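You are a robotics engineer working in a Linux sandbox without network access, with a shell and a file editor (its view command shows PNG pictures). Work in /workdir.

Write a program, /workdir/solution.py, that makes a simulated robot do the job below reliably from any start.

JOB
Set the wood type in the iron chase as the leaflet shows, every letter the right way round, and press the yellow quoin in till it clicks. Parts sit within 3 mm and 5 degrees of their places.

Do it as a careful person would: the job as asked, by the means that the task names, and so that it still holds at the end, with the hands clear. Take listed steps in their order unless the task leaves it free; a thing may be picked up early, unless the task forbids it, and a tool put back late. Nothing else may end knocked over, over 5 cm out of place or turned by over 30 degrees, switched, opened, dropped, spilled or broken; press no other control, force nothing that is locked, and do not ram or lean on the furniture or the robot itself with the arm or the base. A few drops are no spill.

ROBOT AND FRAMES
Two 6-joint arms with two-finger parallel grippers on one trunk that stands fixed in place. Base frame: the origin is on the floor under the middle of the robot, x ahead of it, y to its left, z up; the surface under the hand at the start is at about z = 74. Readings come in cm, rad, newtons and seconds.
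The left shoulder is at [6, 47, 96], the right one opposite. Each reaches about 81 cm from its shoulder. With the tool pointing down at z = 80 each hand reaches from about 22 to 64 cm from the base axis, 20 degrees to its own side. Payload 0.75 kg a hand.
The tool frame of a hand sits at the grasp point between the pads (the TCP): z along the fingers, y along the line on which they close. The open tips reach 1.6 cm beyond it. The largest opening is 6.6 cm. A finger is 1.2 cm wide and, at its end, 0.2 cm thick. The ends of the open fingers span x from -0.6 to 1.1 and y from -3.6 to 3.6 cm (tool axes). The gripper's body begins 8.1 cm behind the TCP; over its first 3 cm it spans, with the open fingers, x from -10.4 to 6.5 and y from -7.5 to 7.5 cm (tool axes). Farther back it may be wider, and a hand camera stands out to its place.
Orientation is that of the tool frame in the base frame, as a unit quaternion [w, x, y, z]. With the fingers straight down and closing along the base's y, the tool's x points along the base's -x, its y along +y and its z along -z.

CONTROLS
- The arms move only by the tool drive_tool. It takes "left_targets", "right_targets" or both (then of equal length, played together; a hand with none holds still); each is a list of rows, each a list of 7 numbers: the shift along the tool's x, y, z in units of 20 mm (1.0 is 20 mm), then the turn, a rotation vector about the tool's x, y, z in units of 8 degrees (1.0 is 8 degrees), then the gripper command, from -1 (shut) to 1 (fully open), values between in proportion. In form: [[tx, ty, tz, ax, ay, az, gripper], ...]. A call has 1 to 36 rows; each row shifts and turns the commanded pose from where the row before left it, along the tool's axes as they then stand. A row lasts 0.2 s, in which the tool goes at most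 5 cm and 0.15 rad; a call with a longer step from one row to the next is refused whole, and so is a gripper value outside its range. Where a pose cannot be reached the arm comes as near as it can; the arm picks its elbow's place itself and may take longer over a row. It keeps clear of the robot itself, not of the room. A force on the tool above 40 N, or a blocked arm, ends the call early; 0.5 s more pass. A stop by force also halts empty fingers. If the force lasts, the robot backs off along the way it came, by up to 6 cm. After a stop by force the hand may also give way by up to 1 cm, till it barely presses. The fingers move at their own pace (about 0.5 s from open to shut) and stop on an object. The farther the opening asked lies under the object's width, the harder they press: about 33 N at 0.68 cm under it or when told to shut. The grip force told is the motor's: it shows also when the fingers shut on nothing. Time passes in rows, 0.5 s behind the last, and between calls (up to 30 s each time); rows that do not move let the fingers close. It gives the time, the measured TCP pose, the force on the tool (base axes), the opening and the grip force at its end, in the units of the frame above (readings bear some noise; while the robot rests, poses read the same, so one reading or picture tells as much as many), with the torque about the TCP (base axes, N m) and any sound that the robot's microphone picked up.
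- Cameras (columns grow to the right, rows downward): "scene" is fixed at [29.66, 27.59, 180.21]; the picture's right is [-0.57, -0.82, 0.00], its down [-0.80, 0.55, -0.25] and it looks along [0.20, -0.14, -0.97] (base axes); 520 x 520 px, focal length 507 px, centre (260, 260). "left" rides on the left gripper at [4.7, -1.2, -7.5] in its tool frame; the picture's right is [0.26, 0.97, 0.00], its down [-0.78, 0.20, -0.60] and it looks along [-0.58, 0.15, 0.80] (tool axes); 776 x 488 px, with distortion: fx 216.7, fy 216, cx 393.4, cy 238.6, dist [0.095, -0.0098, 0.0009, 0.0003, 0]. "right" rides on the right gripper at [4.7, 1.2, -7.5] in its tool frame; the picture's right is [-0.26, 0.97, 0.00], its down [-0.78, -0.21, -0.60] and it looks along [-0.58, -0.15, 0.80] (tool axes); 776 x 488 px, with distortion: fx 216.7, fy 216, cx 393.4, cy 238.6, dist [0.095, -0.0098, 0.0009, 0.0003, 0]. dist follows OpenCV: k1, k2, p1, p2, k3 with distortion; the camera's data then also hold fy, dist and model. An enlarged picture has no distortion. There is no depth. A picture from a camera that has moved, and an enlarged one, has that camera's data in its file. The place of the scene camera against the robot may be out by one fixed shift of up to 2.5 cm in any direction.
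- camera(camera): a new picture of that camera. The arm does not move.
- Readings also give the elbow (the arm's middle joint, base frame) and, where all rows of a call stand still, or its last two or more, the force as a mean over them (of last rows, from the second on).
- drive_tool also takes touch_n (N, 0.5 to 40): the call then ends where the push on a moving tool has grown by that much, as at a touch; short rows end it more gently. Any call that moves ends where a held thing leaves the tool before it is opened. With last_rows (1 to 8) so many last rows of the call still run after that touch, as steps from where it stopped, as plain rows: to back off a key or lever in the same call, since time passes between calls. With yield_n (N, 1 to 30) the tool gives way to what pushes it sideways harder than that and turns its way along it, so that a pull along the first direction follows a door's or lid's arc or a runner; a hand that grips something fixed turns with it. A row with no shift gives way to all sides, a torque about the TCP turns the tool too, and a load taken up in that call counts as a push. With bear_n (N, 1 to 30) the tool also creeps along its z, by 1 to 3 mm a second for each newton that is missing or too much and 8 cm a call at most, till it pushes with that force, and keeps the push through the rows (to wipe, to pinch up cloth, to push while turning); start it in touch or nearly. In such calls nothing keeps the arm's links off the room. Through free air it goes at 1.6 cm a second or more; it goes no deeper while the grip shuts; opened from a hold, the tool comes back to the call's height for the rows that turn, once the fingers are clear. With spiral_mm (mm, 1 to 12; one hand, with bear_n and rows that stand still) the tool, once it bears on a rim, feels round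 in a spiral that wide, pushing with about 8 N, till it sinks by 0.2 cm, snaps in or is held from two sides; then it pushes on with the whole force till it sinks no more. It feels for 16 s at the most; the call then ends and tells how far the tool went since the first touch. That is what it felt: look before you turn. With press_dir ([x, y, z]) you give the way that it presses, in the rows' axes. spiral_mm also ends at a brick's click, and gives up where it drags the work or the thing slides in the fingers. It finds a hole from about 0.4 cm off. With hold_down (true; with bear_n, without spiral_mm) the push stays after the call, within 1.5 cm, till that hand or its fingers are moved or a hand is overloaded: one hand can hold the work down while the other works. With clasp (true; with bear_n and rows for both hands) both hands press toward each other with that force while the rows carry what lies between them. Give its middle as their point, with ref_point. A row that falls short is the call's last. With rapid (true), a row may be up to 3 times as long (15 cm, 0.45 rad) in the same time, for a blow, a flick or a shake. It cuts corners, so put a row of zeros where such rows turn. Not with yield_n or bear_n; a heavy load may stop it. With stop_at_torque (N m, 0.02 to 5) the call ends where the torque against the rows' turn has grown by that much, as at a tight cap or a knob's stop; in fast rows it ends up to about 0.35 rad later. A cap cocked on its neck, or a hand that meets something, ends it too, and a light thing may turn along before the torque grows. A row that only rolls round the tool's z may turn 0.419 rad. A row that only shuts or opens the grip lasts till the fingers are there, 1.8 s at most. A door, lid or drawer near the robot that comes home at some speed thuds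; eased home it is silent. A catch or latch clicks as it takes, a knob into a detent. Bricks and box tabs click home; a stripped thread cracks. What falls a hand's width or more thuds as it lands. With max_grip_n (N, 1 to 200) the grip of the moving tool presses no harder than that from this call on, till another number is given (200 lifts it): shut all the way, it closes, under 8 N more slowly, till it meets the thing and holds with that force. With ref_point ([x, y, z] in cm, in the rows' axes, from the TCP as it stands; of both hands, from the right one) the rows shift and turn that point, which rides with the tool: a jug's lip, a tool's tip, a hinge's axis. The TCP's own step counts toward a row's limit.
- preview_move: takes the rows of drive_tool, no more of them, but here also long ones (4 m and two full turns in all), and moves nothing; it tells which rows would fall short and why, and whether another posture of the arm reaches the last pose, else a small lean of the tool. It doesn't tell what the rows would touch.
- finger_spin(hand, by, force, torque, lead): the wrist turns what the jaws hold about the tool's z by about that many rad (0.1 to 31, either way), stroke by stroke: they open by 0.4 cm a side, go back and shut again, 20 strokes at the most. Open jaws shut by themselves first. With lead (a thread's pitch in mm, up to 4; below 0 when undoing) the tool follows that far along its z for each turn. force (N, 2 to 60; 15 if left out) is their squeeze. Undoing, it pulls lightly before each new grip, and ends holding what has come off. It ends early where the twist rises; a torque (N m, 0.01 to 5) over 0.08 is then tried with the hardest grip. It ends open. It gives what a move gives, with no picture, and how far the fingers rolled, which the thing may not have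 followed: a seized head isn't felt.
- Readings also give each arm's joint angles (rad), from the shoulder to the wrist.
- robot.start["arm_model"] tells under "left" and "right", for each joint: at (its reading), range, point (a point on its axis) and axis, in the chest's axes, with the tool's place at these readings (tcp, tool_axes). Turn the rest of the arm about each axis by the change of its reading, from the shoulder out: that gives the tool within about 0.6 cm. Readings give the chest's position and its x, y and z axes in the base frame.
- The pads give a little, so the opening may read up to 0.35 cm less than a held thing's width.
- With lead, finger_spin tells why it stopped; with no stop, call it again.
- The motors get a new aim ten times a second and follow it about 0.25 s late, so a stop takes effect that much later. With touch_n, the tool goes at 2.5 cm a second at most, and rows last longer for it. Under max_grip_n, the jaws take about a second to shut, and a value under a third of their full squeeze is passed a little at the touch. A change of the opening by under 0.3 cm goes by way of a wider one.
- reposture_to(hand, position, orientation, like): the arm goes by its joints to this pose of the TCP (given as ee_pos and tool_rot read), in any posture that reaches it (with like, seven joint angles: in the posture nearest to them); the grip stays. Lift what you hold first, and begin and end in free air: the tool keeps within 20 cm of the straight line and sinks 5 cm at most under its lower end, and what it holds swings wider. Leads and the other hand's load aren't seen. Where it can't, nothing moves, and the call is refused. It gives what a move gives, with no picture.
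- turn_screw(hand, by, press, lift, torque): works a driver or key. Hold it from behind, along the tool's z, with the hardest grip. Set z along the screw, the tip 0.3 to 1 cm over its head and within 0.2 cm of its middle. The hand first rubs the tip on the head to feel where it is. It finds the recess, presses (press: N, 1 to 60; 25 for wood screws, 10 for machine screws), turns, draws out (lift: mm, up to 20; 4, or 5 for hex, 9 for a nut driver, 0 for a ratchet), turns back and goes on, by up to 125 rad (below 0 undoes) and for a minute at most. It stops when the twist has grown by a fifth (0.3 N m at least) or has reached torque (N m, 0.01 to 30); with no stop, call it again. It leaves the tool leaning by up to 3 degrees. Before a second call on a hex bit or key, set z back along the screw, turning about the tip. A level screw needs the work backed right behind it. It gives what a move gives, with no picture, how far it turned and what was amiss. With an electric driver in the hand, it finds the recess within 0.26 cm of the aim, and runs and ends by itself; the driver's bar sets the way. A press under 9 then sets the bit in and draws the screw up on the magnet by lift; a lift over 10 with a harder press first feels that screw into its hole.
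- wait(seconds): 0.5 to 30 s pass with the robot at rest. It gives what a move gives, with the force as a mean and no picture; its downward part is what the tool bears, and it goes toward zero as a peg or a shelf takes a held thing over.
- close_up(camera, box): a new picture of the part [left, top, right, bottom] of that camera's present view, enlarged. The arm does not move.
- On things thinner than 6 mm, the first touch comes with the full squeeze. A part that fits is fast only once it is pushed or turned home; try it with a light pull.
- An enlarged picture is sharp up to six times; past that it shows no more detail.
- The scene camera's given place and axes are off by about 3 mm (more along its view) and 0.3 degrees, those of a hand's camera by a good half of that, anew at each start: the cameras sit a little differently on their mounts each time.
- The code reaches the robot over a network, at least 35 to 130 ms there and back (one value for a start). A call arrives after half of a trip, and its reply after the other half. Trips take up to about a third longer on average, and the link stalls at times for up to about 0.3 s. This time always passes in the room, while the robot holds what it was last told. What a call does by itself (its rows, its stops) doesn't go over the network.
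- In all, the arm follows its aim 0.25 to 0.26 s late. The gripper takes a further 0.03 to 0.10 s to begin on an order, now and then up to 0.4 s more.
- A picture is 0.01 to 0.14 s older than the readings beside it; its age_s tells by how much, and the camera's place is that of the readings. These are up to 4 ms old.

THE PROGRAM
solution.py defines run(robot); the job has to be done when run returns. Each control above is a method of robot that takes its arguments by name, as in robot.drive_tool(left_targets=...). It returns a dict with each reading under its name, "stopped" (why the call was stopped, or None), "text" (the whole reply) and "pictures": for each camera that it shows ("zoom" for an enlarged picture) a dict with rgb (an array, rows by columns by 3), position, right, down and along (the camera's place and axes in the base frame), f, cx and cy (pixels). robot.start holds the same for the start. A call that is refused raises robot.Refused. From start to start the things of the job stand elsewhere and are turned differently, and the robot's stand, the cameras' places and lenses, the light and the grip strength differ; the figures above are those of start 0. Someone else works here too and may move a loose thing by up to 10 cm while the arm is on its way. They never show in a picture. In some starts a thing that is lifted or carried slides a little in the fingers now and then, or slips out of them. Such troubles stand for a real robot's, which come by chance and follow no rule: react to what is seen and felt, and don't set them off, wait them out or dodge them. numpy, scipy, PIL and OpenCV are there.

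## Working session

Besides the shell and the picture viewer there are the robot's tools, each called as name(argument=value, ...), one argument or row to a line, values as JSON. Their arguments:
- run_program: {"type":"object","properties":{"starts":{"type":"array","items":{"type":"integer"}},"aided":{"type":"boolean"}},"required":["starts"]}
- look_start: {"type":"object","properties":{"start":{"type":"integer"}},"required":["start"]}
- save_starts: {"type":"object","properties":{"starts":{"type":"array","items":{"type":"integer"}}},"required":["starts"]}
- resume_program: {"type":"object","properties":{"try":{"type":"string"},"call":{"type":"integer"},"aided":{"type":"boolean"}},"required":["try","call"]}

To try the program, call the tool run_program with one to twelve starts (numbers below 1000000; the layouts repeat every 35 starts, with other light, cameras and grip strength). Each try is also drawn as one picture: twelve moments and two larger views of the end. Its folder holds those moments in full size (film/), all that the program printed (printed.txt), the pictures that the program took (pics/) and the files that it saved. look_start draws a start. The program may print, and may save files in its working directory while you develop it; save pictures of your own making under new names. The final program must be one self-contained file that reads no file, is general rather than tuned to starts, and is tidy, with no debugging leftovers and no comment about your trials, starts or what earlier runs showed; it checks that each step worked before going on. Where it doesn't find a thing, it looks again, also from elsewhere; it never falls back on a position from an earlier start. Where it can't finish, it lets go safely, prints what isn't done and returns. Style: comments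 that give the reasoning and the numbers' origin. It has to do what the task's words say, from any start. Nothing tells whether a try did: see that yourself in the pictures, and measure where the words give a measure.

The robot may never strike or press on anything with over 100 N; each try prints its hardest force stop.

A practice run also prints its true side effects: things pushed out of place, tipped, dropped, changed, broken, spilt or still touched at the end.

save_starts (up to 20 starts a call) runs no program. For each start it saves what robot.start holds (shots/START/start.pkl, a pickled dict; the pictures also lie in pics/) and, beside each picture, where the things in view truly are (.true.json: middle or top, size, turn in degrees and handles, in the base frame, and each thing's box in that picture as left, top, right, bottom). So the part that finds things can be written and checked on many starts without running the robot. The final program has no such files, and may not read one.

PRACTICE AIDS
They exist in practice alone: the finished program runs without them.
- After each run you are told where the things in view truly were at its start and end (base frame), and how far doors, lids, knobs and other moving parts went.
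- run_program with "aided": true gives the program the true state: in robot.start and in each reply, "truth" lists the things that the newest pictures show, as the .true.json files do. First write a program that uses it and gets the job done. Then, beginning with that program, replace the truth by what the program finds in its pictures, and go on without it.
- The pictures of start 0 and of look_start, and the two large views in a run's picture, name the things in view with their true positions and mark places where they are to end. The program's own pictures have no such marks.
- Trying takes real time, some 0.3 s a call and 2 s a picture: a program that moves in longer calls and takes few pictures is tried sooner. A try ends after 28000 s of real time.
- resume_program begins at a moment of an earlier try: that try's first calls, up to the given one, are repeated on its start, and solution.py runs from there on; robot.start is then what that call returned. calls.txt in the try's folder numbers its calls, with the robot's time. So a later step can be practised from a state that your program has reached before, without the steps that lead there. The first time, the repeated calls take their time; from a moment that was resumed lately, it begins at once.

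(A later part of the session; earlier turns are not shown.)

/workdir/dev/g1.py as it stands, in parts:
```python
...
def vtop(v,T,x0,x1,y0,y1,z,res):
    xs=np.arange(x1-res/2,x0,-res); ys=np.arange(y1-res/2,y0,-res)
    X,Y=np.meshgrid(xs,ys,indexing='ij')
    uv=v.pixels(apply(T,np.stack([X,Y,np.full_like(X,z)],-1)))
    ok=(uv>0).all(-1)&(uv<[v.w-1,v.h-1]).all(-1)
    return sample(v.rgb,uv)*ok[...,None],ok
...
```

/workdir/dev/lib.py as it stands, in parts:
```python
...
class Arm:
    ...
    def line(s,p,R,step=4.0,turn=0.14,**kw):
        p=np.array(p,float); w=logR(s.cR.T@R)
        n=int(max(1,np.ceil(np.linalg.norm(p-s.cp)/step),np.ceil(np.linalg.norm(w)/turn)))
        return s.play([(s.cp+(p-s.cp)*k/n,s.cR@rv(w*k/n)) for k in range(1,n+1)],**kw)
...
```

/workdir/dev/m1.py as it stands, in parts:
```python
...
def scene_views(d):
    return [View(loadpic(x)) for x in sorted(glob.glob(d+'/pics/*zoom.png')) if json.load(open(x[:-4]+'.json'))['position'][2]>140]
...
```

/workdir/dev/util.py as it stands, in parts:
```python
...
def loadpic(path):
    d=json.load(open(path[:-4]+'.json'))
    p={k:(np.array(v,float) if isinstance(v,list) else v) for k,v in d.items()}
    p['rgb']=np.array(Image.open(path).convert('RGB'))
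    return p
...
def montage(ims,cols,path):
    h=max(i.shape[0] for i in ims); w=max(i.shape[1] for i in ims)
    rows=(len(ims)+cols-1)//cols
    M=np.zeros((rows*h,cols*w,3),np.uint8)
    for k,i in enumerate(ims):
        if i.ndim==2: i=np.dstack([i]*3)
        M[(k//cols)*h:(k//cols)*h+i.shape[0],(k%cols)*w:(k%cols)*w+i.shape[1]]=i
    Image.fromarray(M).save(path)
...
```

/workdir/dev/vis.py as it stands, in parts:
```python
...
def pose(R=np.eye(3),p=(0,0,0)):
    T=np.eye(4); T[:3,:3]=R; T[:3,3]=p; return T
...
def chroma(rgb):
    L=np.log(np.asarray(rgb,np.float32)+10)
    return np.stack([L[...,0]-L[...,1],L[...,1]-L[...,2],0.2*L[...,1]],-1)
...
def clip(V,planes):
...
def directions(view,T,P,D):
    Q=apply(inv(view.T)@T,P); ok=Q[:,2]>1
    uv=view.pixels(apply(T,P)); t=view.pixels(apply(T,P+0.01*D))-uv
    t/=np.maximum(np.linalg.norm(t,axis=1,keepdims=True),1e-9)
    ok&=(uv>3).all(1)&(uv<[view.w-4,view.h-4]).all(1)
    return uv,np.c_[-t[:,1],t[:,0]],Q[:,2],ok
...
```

```bash
cd /workdir; cat > dev/g3.py <<'E'
from g1 import *
p,Ts=pickle.load(open('dev/static3.pkl','rb')); S=(0,4,5,15,20,24,26,29)
def Rz(a): return rot([0,0,a])
acc={}; offs={}
for s,(Tc,Tb) in zip(S,Ts):
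    vs=scene_views(f'runs/008_start{s}')
    for v in vs: v.T=Tc
    a=0;n=0
    for v in vs:
        im,ok=vtop(v,np.eye(4),20,75,-55,65,77.1,0.1); a=a+im; n=n+ok
    h=chroma(a/np.maximum(n,1)[...,None]); wood=((h[...,0]+.5*h[...,1]>0.3)).astype(np.float32)
    L=[e for e in json.load(open(f'shots/{s}/pics/000_scene.true.json'))['things'] if e['tilt']==0 and e['size'][2]==2.3]
    m=np.zeros_like(wood)
    for e in L:
        if e['foot_top_z'][0]<74.5: continue
        c=np.array([[x*e['size'][0]/2,y*1.7,0] for x,y in ((1,1),(1,-1),(-1,-1),(-1,1))])@Rz(np.radians(e['yaw'])).T+e['centre']
        cv2.polylines(m,[np.round(np.c_[(65-c[:,1])*10-.5,(75-c[:,0])*10-.5]).astype(np.int32)],True,1,2)
    sc=cv2.matchTemplate(cv2.copyMakeBorder(wood,30,30,30,30,0),m,cv2.TM_CCORR); y,x=np.unravel_index(sc.argmax(),sc.shape)
    d=np.array([-(y-30)*.1,-(x-30)*.1,0]); offs[s]=d
    for e in L:
        T=pose(Rz(np.radians(e['yaw'])+np.pi/2),np.array(e['centre'])+d); T[2,3]=e['foot_top_z'][1]
        for v in vs:
            im,ok=vtop(v,T,-2.5,2.5,-2.8,2.8,0,0.02)
            if ok.all(): acc.setdefault(e['name'],[]).append((s,im)); break
print(offs)
pickle.dump((offs,acc),open('dev/glyph_raw.pkl','wb'))
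names=sorted(acc); print({k:len(v) for k,v in acc.items()})
montage([cv2.resize(acc[k][i%len(acc[k])][1].astype(np.uint8),None,fx=.5,fy=.5) for i in range(4) for k in names],len(names),'pics/a.png')
E
python -W ignore dev/g3.py
```

```text
{0: array([-0.6, -1.2,  0. ]), 4: array([-1.9, -0.2,  0. ]), 5: array([-0.2, -2. ,  0. ]), 15: array([-1.8, -0.7,  0. ]), 20: array([ 0.6, -0.8,  0. ]), 24: array([ 1.1, -2.3,  0. ]), 26: array([-0.5,  1.1,  0. ]), 29: array([ 1.5, -0.8,  0. ])}
{'letter m block': 8, 'letter e block': 7, 'letter r block': 18, 'letter y block': 6, 'star ornament': 14, 'letter a block': 7, 'letter d block': 8, 'letter b block': 7, 'letter i block': 6, 'letter g block': 6, 'letter n block': 5}
```

View /workdir/pics/a.png

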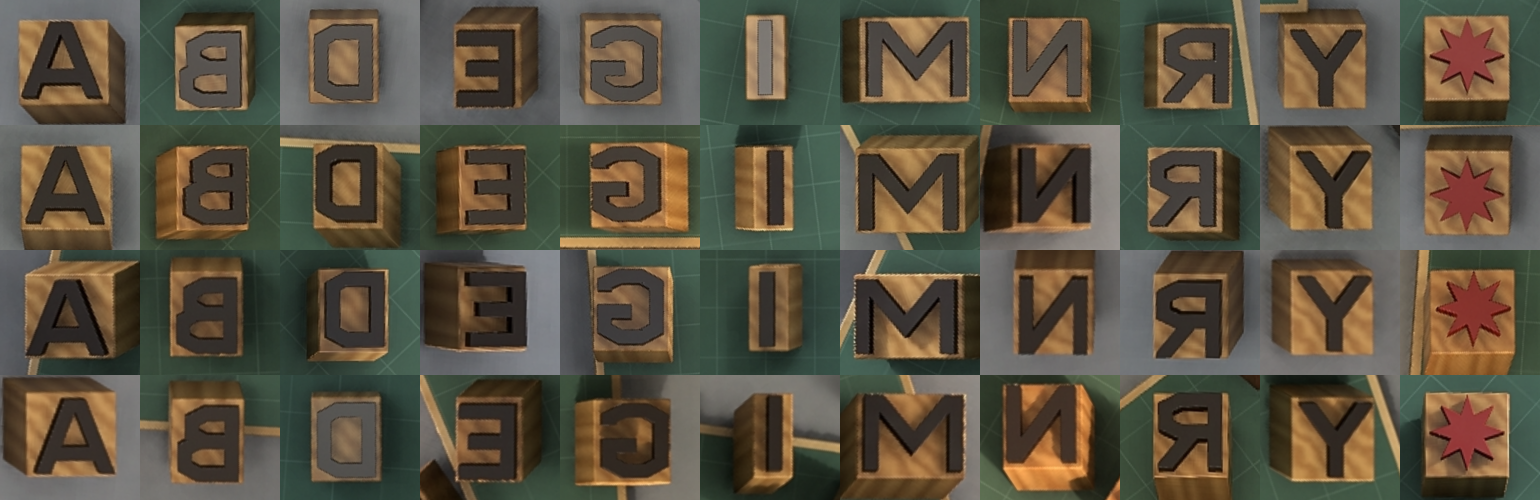

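```bash
cd /workdir; cat > dev/g4.py <<'E'
from g1 import *
offs,acc=pickle.load(open('dev/glyph_raw.pkl','rb'))
W=dict(m=4.4,e=2.7,r=3.0,y=3.3,a=3.6,n=3.2,d=2.8,o=3.4,b=2.9,i=1.6,g=3.1)
out=[];polys={}
for k in sorted(acc):
    c=k.split()[1][0]; w=W[c]; F=[]
    box=np.zeros((250,280),np.uint8); box[125-85:125+85,140-int(w*25):140+int(w*25)]=1
    for s,im in acc[k]:
        h=chroma(im); f=h[...,1]-(h[...,0] if c=='o' else -h[...,0])+(0 if c=='o' else 2.5*h[...,2])
        lo,hi=np.percentile(f[box>0],[15,85] if c!='o' else [10,60]); F.append(np.clip((f-lo)/(hi-lo),0,1).astype(np.float32))
    m=F[0]
    for it in range(3):
        G=[]
        for f in F:
            M=np.eye(2,3,dtype=np.float32)
            try:
                _,M=cv2.findTransformECC(m*cv2.erode(box,np.ones((3,3))),f,M,cv2.MOTION_EUCLIDEAN,(3,60,1e-4),box,9); G.append((M,f))
            except cv2.error: pass
        Mm=np.vstack([np.mean([M for M,f in G],0),[0,0,1]])
        m=np.median([cv2.warpAffine(f,(np.vstack([M,[0,0,1]])@np.linalg.inv(Mm))[:2],(280,250),flags=cv2.WARP_INVERSE_MAP|1) for M,f in G],0).astype(np.float32)
    im=np.dstack([m*255]*3).astype(np.uint8); im=cv2.resize(im,None,fx=1.4,fy=1.4)
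    for t in np.arange(-2.5,2.6,.5):
        col=(255,0,0) if t==0 else (0,160,255)
        cv2.line(im,(int(196+t*70),0),(int(196+t*70),350),col,1); cv2.line(im,(0,int(175+t*70)),(392,int(175+t*70)),col,1)
    out.append(im[35:315,21:371])
montage(out,4,'pics/a.png')
E
python -W ignore dev/g4.py
```

```text
(no output)
```

View /workdir/pics/a.png

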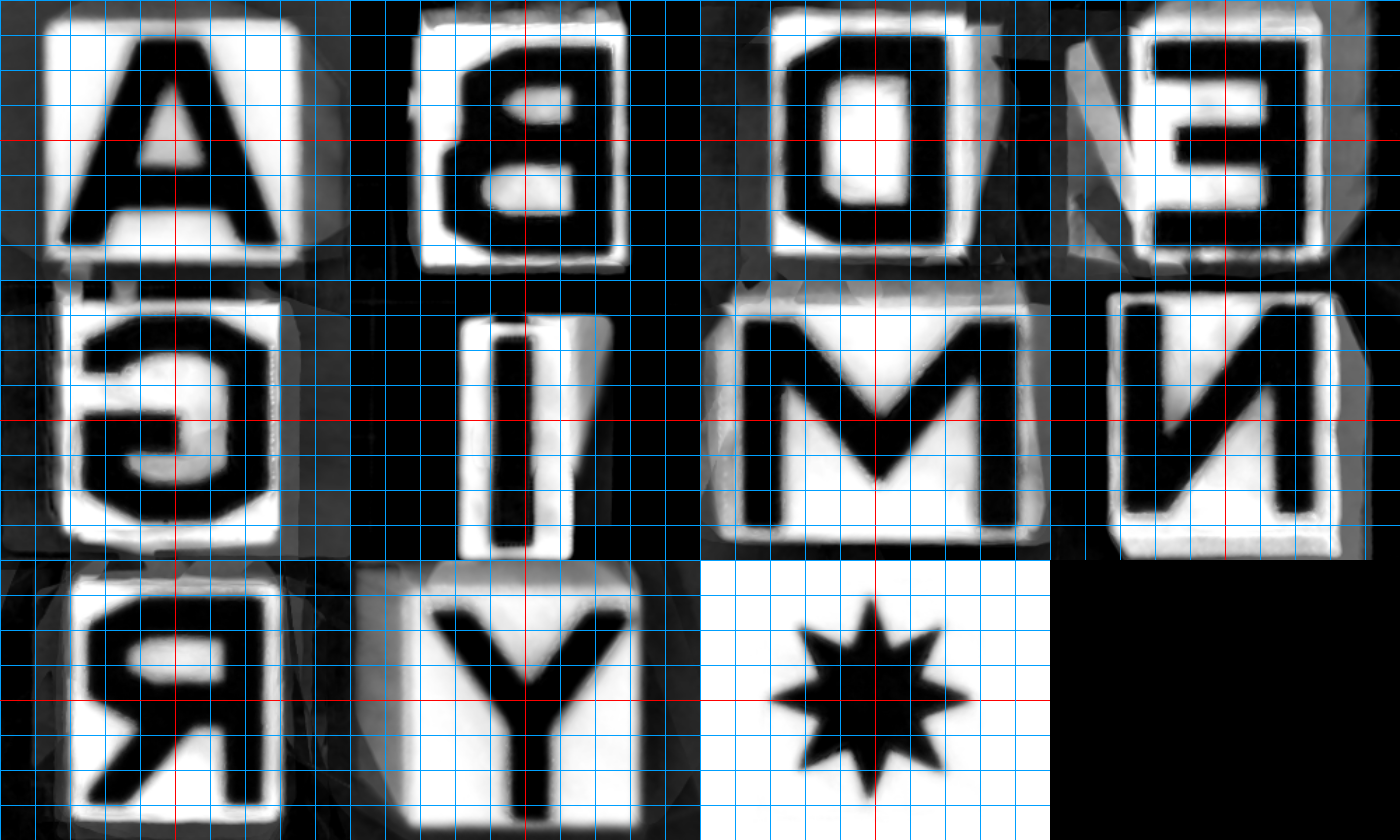

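```bash
mkdir -p /workdir/src; cd /workdir; cat > src/a_geometry.py <<'E'
import itertools

import cv2
import numpy as np
from scipy.spatial.transform import Rotation

# ======================================================================================
# Geometry. Poses are 4 x 4 matrices; most helpers also take stacks of them.
# ======================================================================================

EX, EY, EZ = np.eye(3)
DEG = np.pi / 180
SIGNS = np.array(list(itertools.product((-1, 1), repeat=3)))


def rot(vector):
    vector = np.array(vector, float)
    return Rotation.from_rotvec(vector.reshape(-1, 3)).as_matrix().reshape(vector.shape + (3,))


def rotvec(R):
    return Rotation.from_matrix(R.reshape(-1, 3, 3)).as_rotvec().reshape(R.shape[:-1])


def length(v):
    return np.linalg.norm(v, axis=-1)


def unit(v):
    return v / np.maximum(length(v), 1e-9)[..., None]


def pose(p=(0, 0, 0), R=np.eye(3)):
    T = np.zeros(np.broadcast_shapes(np.shape(p)[:-1], R.shape[:-2]) + (4, 4))
    T[..., :3, :3], T[..., :3, 3], T[..., 3, 3] = R, p, 1
    return T


def inv(T):
    R = T[..., :3, :3].swapaxes(-1, -2)
    return pose(-(R @ T[..., :3, 3:])[..., 0], R)


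def apply(T, points):
    points = np.asarray(points, float)
    if T.ndim == 2:
        return points @ T[:3, :3].T + T[:3, 3]
    return points @ T[..., :3, :3].swapaxes(-1, -2) + T[..., None, :3, 3]


def shifted(T, shift):
    return pose(T[..., :3, 3] + shift, T[..., :3, :3])


def turned(T, turn, about):
    return pose(about, rot(turn)) @ shifted(T, -np.asarray(about, float))


def moved(T, step):
    """T after a shift step[:3] and a turn step[3:] about its own origin, in world axes."""
    return pose(T[:3, 3] + step[:3], rot(step[3:]) @ T[:3, :3])


def offset(T, T0):
    """The step that takes T0 to T."""
    return np.r_[T[:3, 3] - T0[:3, 3], rotvec(T[:3, :3] @ T0[:3, :3].T)]


def turn_between(a, b):
    """The rotation vector that takes the direction a to b."""
    axis = np.cross(a, b)
    return unit(axis) * np.arctan2(length(axis), np.dot(a, b))


def box_distance(points, half):
    """Signed distance of points from a box about the origin."""
    d = np.abs(points) - half
    return length(np.maximum(d, 0)) + np.minimum(d.max(-1), 0)

E
cat > src/b_things.py <<'E'

# ======================================================================================
# The things of the job. The world frame has its origin on the mat under the middle of
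# the chase, x toward the red bar and z up. Sizes (cm) were measured in enlarged pictures.
# ======================================================================================

UNKNOWN, TABLE, MAT, RIM, IRON, IRON_SIDE, BED, RED, YELLOW, WOOD, INK, BROWN, HAND = range(13)
PALETTE = np.array([
    (100, 100, 100), (115, 115, 115), (62, 95, 72), (195, 155, 105), (88, 88, 90), (35, 35, 36),
    (165, 165, 165), (165, 60, 60), (210, 170, 65), (175, 125, 72), (66, 62, 60), (125, 84, 60),
    (30, 30, 30)])

MAT_HEIGHT = 74.9                       # above the floor: the table and a board of 0.9
TABLE_Z, BED_Z, WALL_Z = -0.9, 0.3, 1.5
BOARD = (-20.5, 11.5, -32.0, 32.0)      # x from, x to, y from, y to
INNER_X, INNER_Y, WALL = 7.7, 8.3, 1.38  # half sizes of the chase's opening; its wall's width
BLOCK_DEPTH, BLOCK_HEIGHT, RELIEF = 3.4, 2.3, 0.2
STRIP = (1.7, 16.4, 1.2)
QUOIN, KNOB = (1.5, 16.0, 1.2), (1.3, 3.3, 1.2)
QUOIN_X = -6.85                         # the middle of the yellow band

# The leaflet's rows as the robot sees them, from the far wall on and from left to right.
ROWS = ("YRREM", "*DNA*", "THGIRB")

# For each block: its width, then the outline of its (mirrored) letter and of the holes in
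# it, as pairs of right and up in 0.1 mm.
LETTERS = {
    "A": (3.6, "-160 -150 -100 -150 -80 -100 80 -100 100 -150 160 -150 45 150 -45 150",
          "-52 -40 0 90 52 -40"),
    "B": (2.9, "125 -150 125 150 -15 150 -87 105 -87 12 -113 -8 -113 -118 -50 -150",
          "70 32 -5 32 -27 58 -5 88 70 88", "70 -95 -33 -95 -56 -82 -56 -50 -33 -28 70 -28"),
    "D": (2.8, "120 -150 120 150 -35 150 -118 105 -118 -105 -35 -150",
          "62 -92 -35 -92 -62 -65 -62 65 -35 92 62 92"),
    "E": (2.7, "115 -150 115 150 -112 150 -112 92 57 92 57 29 -75 29 -75 -29 57 -29 57 -92 "
               "-112 -92 -112 -150"),
    "G": (3.1, "-130 65 -78 68 -30 95 30 95 78 65 78 -62 30 -90 -25 -90 -68 -68 -68 -47 7 -47 7 11 "
               "-130 11 -130 -100 -40 -148 45 -148 133 -100 133 103 45 148 -40 148 -130 103"),
    "H": (3.0, "-130 -150 -72 -150 -72 -29 72 -29 72 -150 130 -150 130 150 72 150 72 29 -72 29 "
               "-72 150 -130 150"),
    "I": (1.6, "-29 -150 29 -150 29 150 -29 150"),
    "M": (4.4, "-198 -150 -140 -150 -140 62 0 -85 140 62 140 -150 198 -150 198 150 125 150 0 10 "
               "-125 150 -198 150"),
    "N": (3.2, "-138 -150 -72 -150 80 45 80 -150 138 -150 138 150 72 150 -80 -45 -80 150 -138 150"),
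    "R": (3.0, "128 -150 128 150 -50 150 -127 105 -127 5 -55 -42 -135 -150 -67 -150 35 -38 70 -38 "
               "70 -150", "68 23 -35 23 -70 45 -70 72 -42 90 68 90"),
    "T": (2.8, "-29 -150 29 -150 29 92 120 92 120 150 -120 150 -120 92 -29 92"),
    "Y": (3.3, "-29 -150 29 -150 29 -20 148 150 85 150 0 42 -85 150 -148 150 -29 -20"),
    "*": (3.4, "150 0 67 28 106 106 28 67 0 150 -28 67 -106 106 -67 28 -150 0 -67 -28 -106 -106 "
               "-28 -67 0 -150 28 -67 106 -106 67 -28"),
}
# How many turns about the vertical leave a part looking the same.
FOLD = {"H": 2, "I": 2, "N": 2, "*": 4, "strip": 2, "quoin": 2}


def rect(x0, x1, y0, y1):
    return [(x0, y0), (x1, y0), (x1, y1), (x0, y1)]


def centred(size):
    return rect(-size[0] / 2, size[0] / 2, -size[1] / 2, size[1] / 2)


def level(loops, z, colour):
    """One level face. An outline runs counter-clockwise and a hole clockwise."""
    return [([[(x, y, z) for x, y in loop] for loop in loops], colour)]


def prism(loops, z0, z1, colour, side=None):
    faces = level(loops, z1, colour) + level([loop[::-1] for loop in loops], z0, colour)
    for loop in loops:
        for a, b in zip(loop, loop[1:] + loop[:1]):
            faces.append(([[(*a, z0), (*b, z0), (*b, z1), (*a, z1)]], side or colour))
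    return faces


class Shape:
    """Coloured flat faces, with points along their edges for finding them in a picture."""

    def __init__(self, faces, spacing=0.2):
        self.loops = [[np.array(loop, float) for loop in loops] for loops, _ in faces]
        self.colours = np.array([colour for _, colour in faces])
        outlines = [loops[0] for loops in self.loops]
        self.normals = unit(np.array([np.cross(v, np.roll(v, -1, 0)).sum(0) for v in outlines]))
        self.anchors = np.array([v[0] for v in outlines])
        low, high = np.vstack(outlines).min(0), np.vstack(outlines).max(0)
        self.corners = (low + high + SIGNS * (high - low)) / 2
        edges = []
        for face, loops in enumerate(self.loops):
            for loop in loops:
                for a, b in zip(loop, np.roll(loop, -1, 0)):
                    n = max(1, round(length(b - a) / spacing))
                    edges += [(*(a + (b - a) * (k + 0.5) / n), *unit(b - a), face) for k in range(n)]
        edges = np.array(edges)
        self.points, self.directions = edges[:, :3], edges[:, 3:6]
        self.faces = edges[:, 6].astype(int)


class Body:
    def __init__(self, shape, T):
        self.shape, self.T = shape, T


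class Kind:
    """One sort of part. Its frame is in the middle of its box, with the axes of the world
    when it lies at its place. boxes holds the middle and half size of each solid piece."""

    def __init__(self, name):
        self.name, self.fold = name, FOLD.get(name, 1)
        self.long = name not in LETTERS
        self.marks = []
        if self.long:
            size, self.colour = (STRIP, BROWN) if name == "strip" else (QUOIN, YELLOW)
        else:
            width, *outlines = LETTERS[name]
            size, self.colour = (BLOCK_DEPTH, width, BLOCK_HEIGHT - RELIEF), WOOD
            pairs = [np.array(text.split(), float).reshape(-1, 2) / 100 for text in outlines]
            self.marks, rise = [[(up, -right) for right, up in loop] for loop in pairs], RELIEF
        if name == "quoin":
            self.marks, rise = [centred(KNOB)], KNOB[2]
        self.half = np.array(size) / 2
        top = self.half[2]
        faces = prism([centred(size)], -top, top, self.colour)
        self.boxes = [(np.zeros(3), self.half)]
        if self.marks:
            faces += prism(self.marks, top, top + rise, RED if name == "*" else INK)
            self.boxes.append((EZ * (top + rise / 2), np.r_[np.abs(self.marks[0]).max(0), rise / 2]))
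        self.shape = Shape(faces)
        self.corners = np.vstack([middle + SIGNS * half for middle, half in self.boxes])
        # A bare strip is also the same upside down.
        self.likes = [rot(EZ * 2 * np.pi * k / self.fold) for k in range(self.fold)]
        if name == "strip":
            self.likes += [R @ rot(EY * np.pi) for R in self.likes]


KINDS = {name: Kind(name) for name in (*LETTERS, "strip", "quoin")}


class Place:
    """Where a part belongs. step is the leaflet's order of rows, strips and quoin."""

    def __init__(self, name, x, y, step):
        self.kind, self.step = KINDS[name], step
        self.T = pose((x, y, BED_Z + self.kind.half[2]))


def lay_out_places():
    places, x = [], INNER_X
    for number, row in enumerate(ROWS):
        if number:
            places.append(Place("strip", x - STRIP[0] / 2, 0, 2 * number - 1))
            x -= STRIP[0]
        y = STRIP[1] / 2
        for letter in row:
            width = LETTERS[letter][0]
            places.append(Place(letter, x - BLOCK_DEPTH / 2, y - width / 2, 2 * number))
            y -= width
        x -= BLOCK_DEPTH
    return places + [Place("quoin", QUOIN_X, 0, 5)]


def build_bench():
    """The table, the mat on its board and the chase as one fixed body."""
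    opening = rect(-INNER_X, INNER_X, -INNER_Y, INNER_Y)
    outside = centred((2 * (INNER_X + WALL), 2 * (INNER_Y + WALL)))
    return Body(Shape(
        level([rect(-60, 60, -90, 90)], TABLE_Z, TABLE)
        + prism([rect(*BOARD)], TABLE_Z, -0.02, RIM)
        + level([rect(*np.add(BOARD, (0.38, -0.38, 0.36, -0.36)))], 0, MAT)
        + prism([outside, opening[::-1]], 0, WALL_Z - 0.03, IRON, IRON_SIDE)
        + level([opening], BED_Z, BED)
        + level([rect(8.0, 8.8, -5.0, 5.0)], WALL_Z - 0.02, RED)
        + level([rect(-7.44, -6.26, -7.87, 7.87)], BED_Z + 0.02, YELLOW), spacing=0.4), pose())


def grid_points():
    """Points on the mat's printed lines, between the crossings, and the lines' directions."""
    cells = [(i, j) for i in range(-10, 5) for j in range(-15, 16)]
    points = np.array([(i + 0.5, j, 0) for i, j in cells] + [(i + 1, j - 0.5, 0) for i, j in cells])
    return points * 2.003 + 0.515 * EY, np.repeat([EX, EY], len(cells), 0)


PLACES, BENCH, GRID = lay_out_places(), build_bench(), grid_points()


def ground(x, y, margin=0.0):
    """The height of the bare bench; raised areas count as wider by margin."""
    if abs(x) < INNER_X - margin and abs(y) < INNER_Y - margin:
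        return BED_Z
    if abs(x) < INNER_X + WALL + margin and abs(y) < INNER_Y + WALL + margin:
        return WALL_Z
    on_board = BOARD[0] - margin < x < BOARD[1] + margin and abs(y) < BOARD[3] + margin
    return 0.0 if on_board else TABLE_Z

E
python - <<'E'
import sys; sys.path.insert(0,'/workdir/dev')
from m1 import *
ims=[]
for s in (0,4,5,15,20,24,26,29):
    ims.append(loadpic(sorted(glob.glob(f'/workdir/runs/008_start{s}/pics/*scene.png'))[1])['rgb'])
montage(ims,4,'/workdir/pics/a.png')
E
```

```text
(no output)
```

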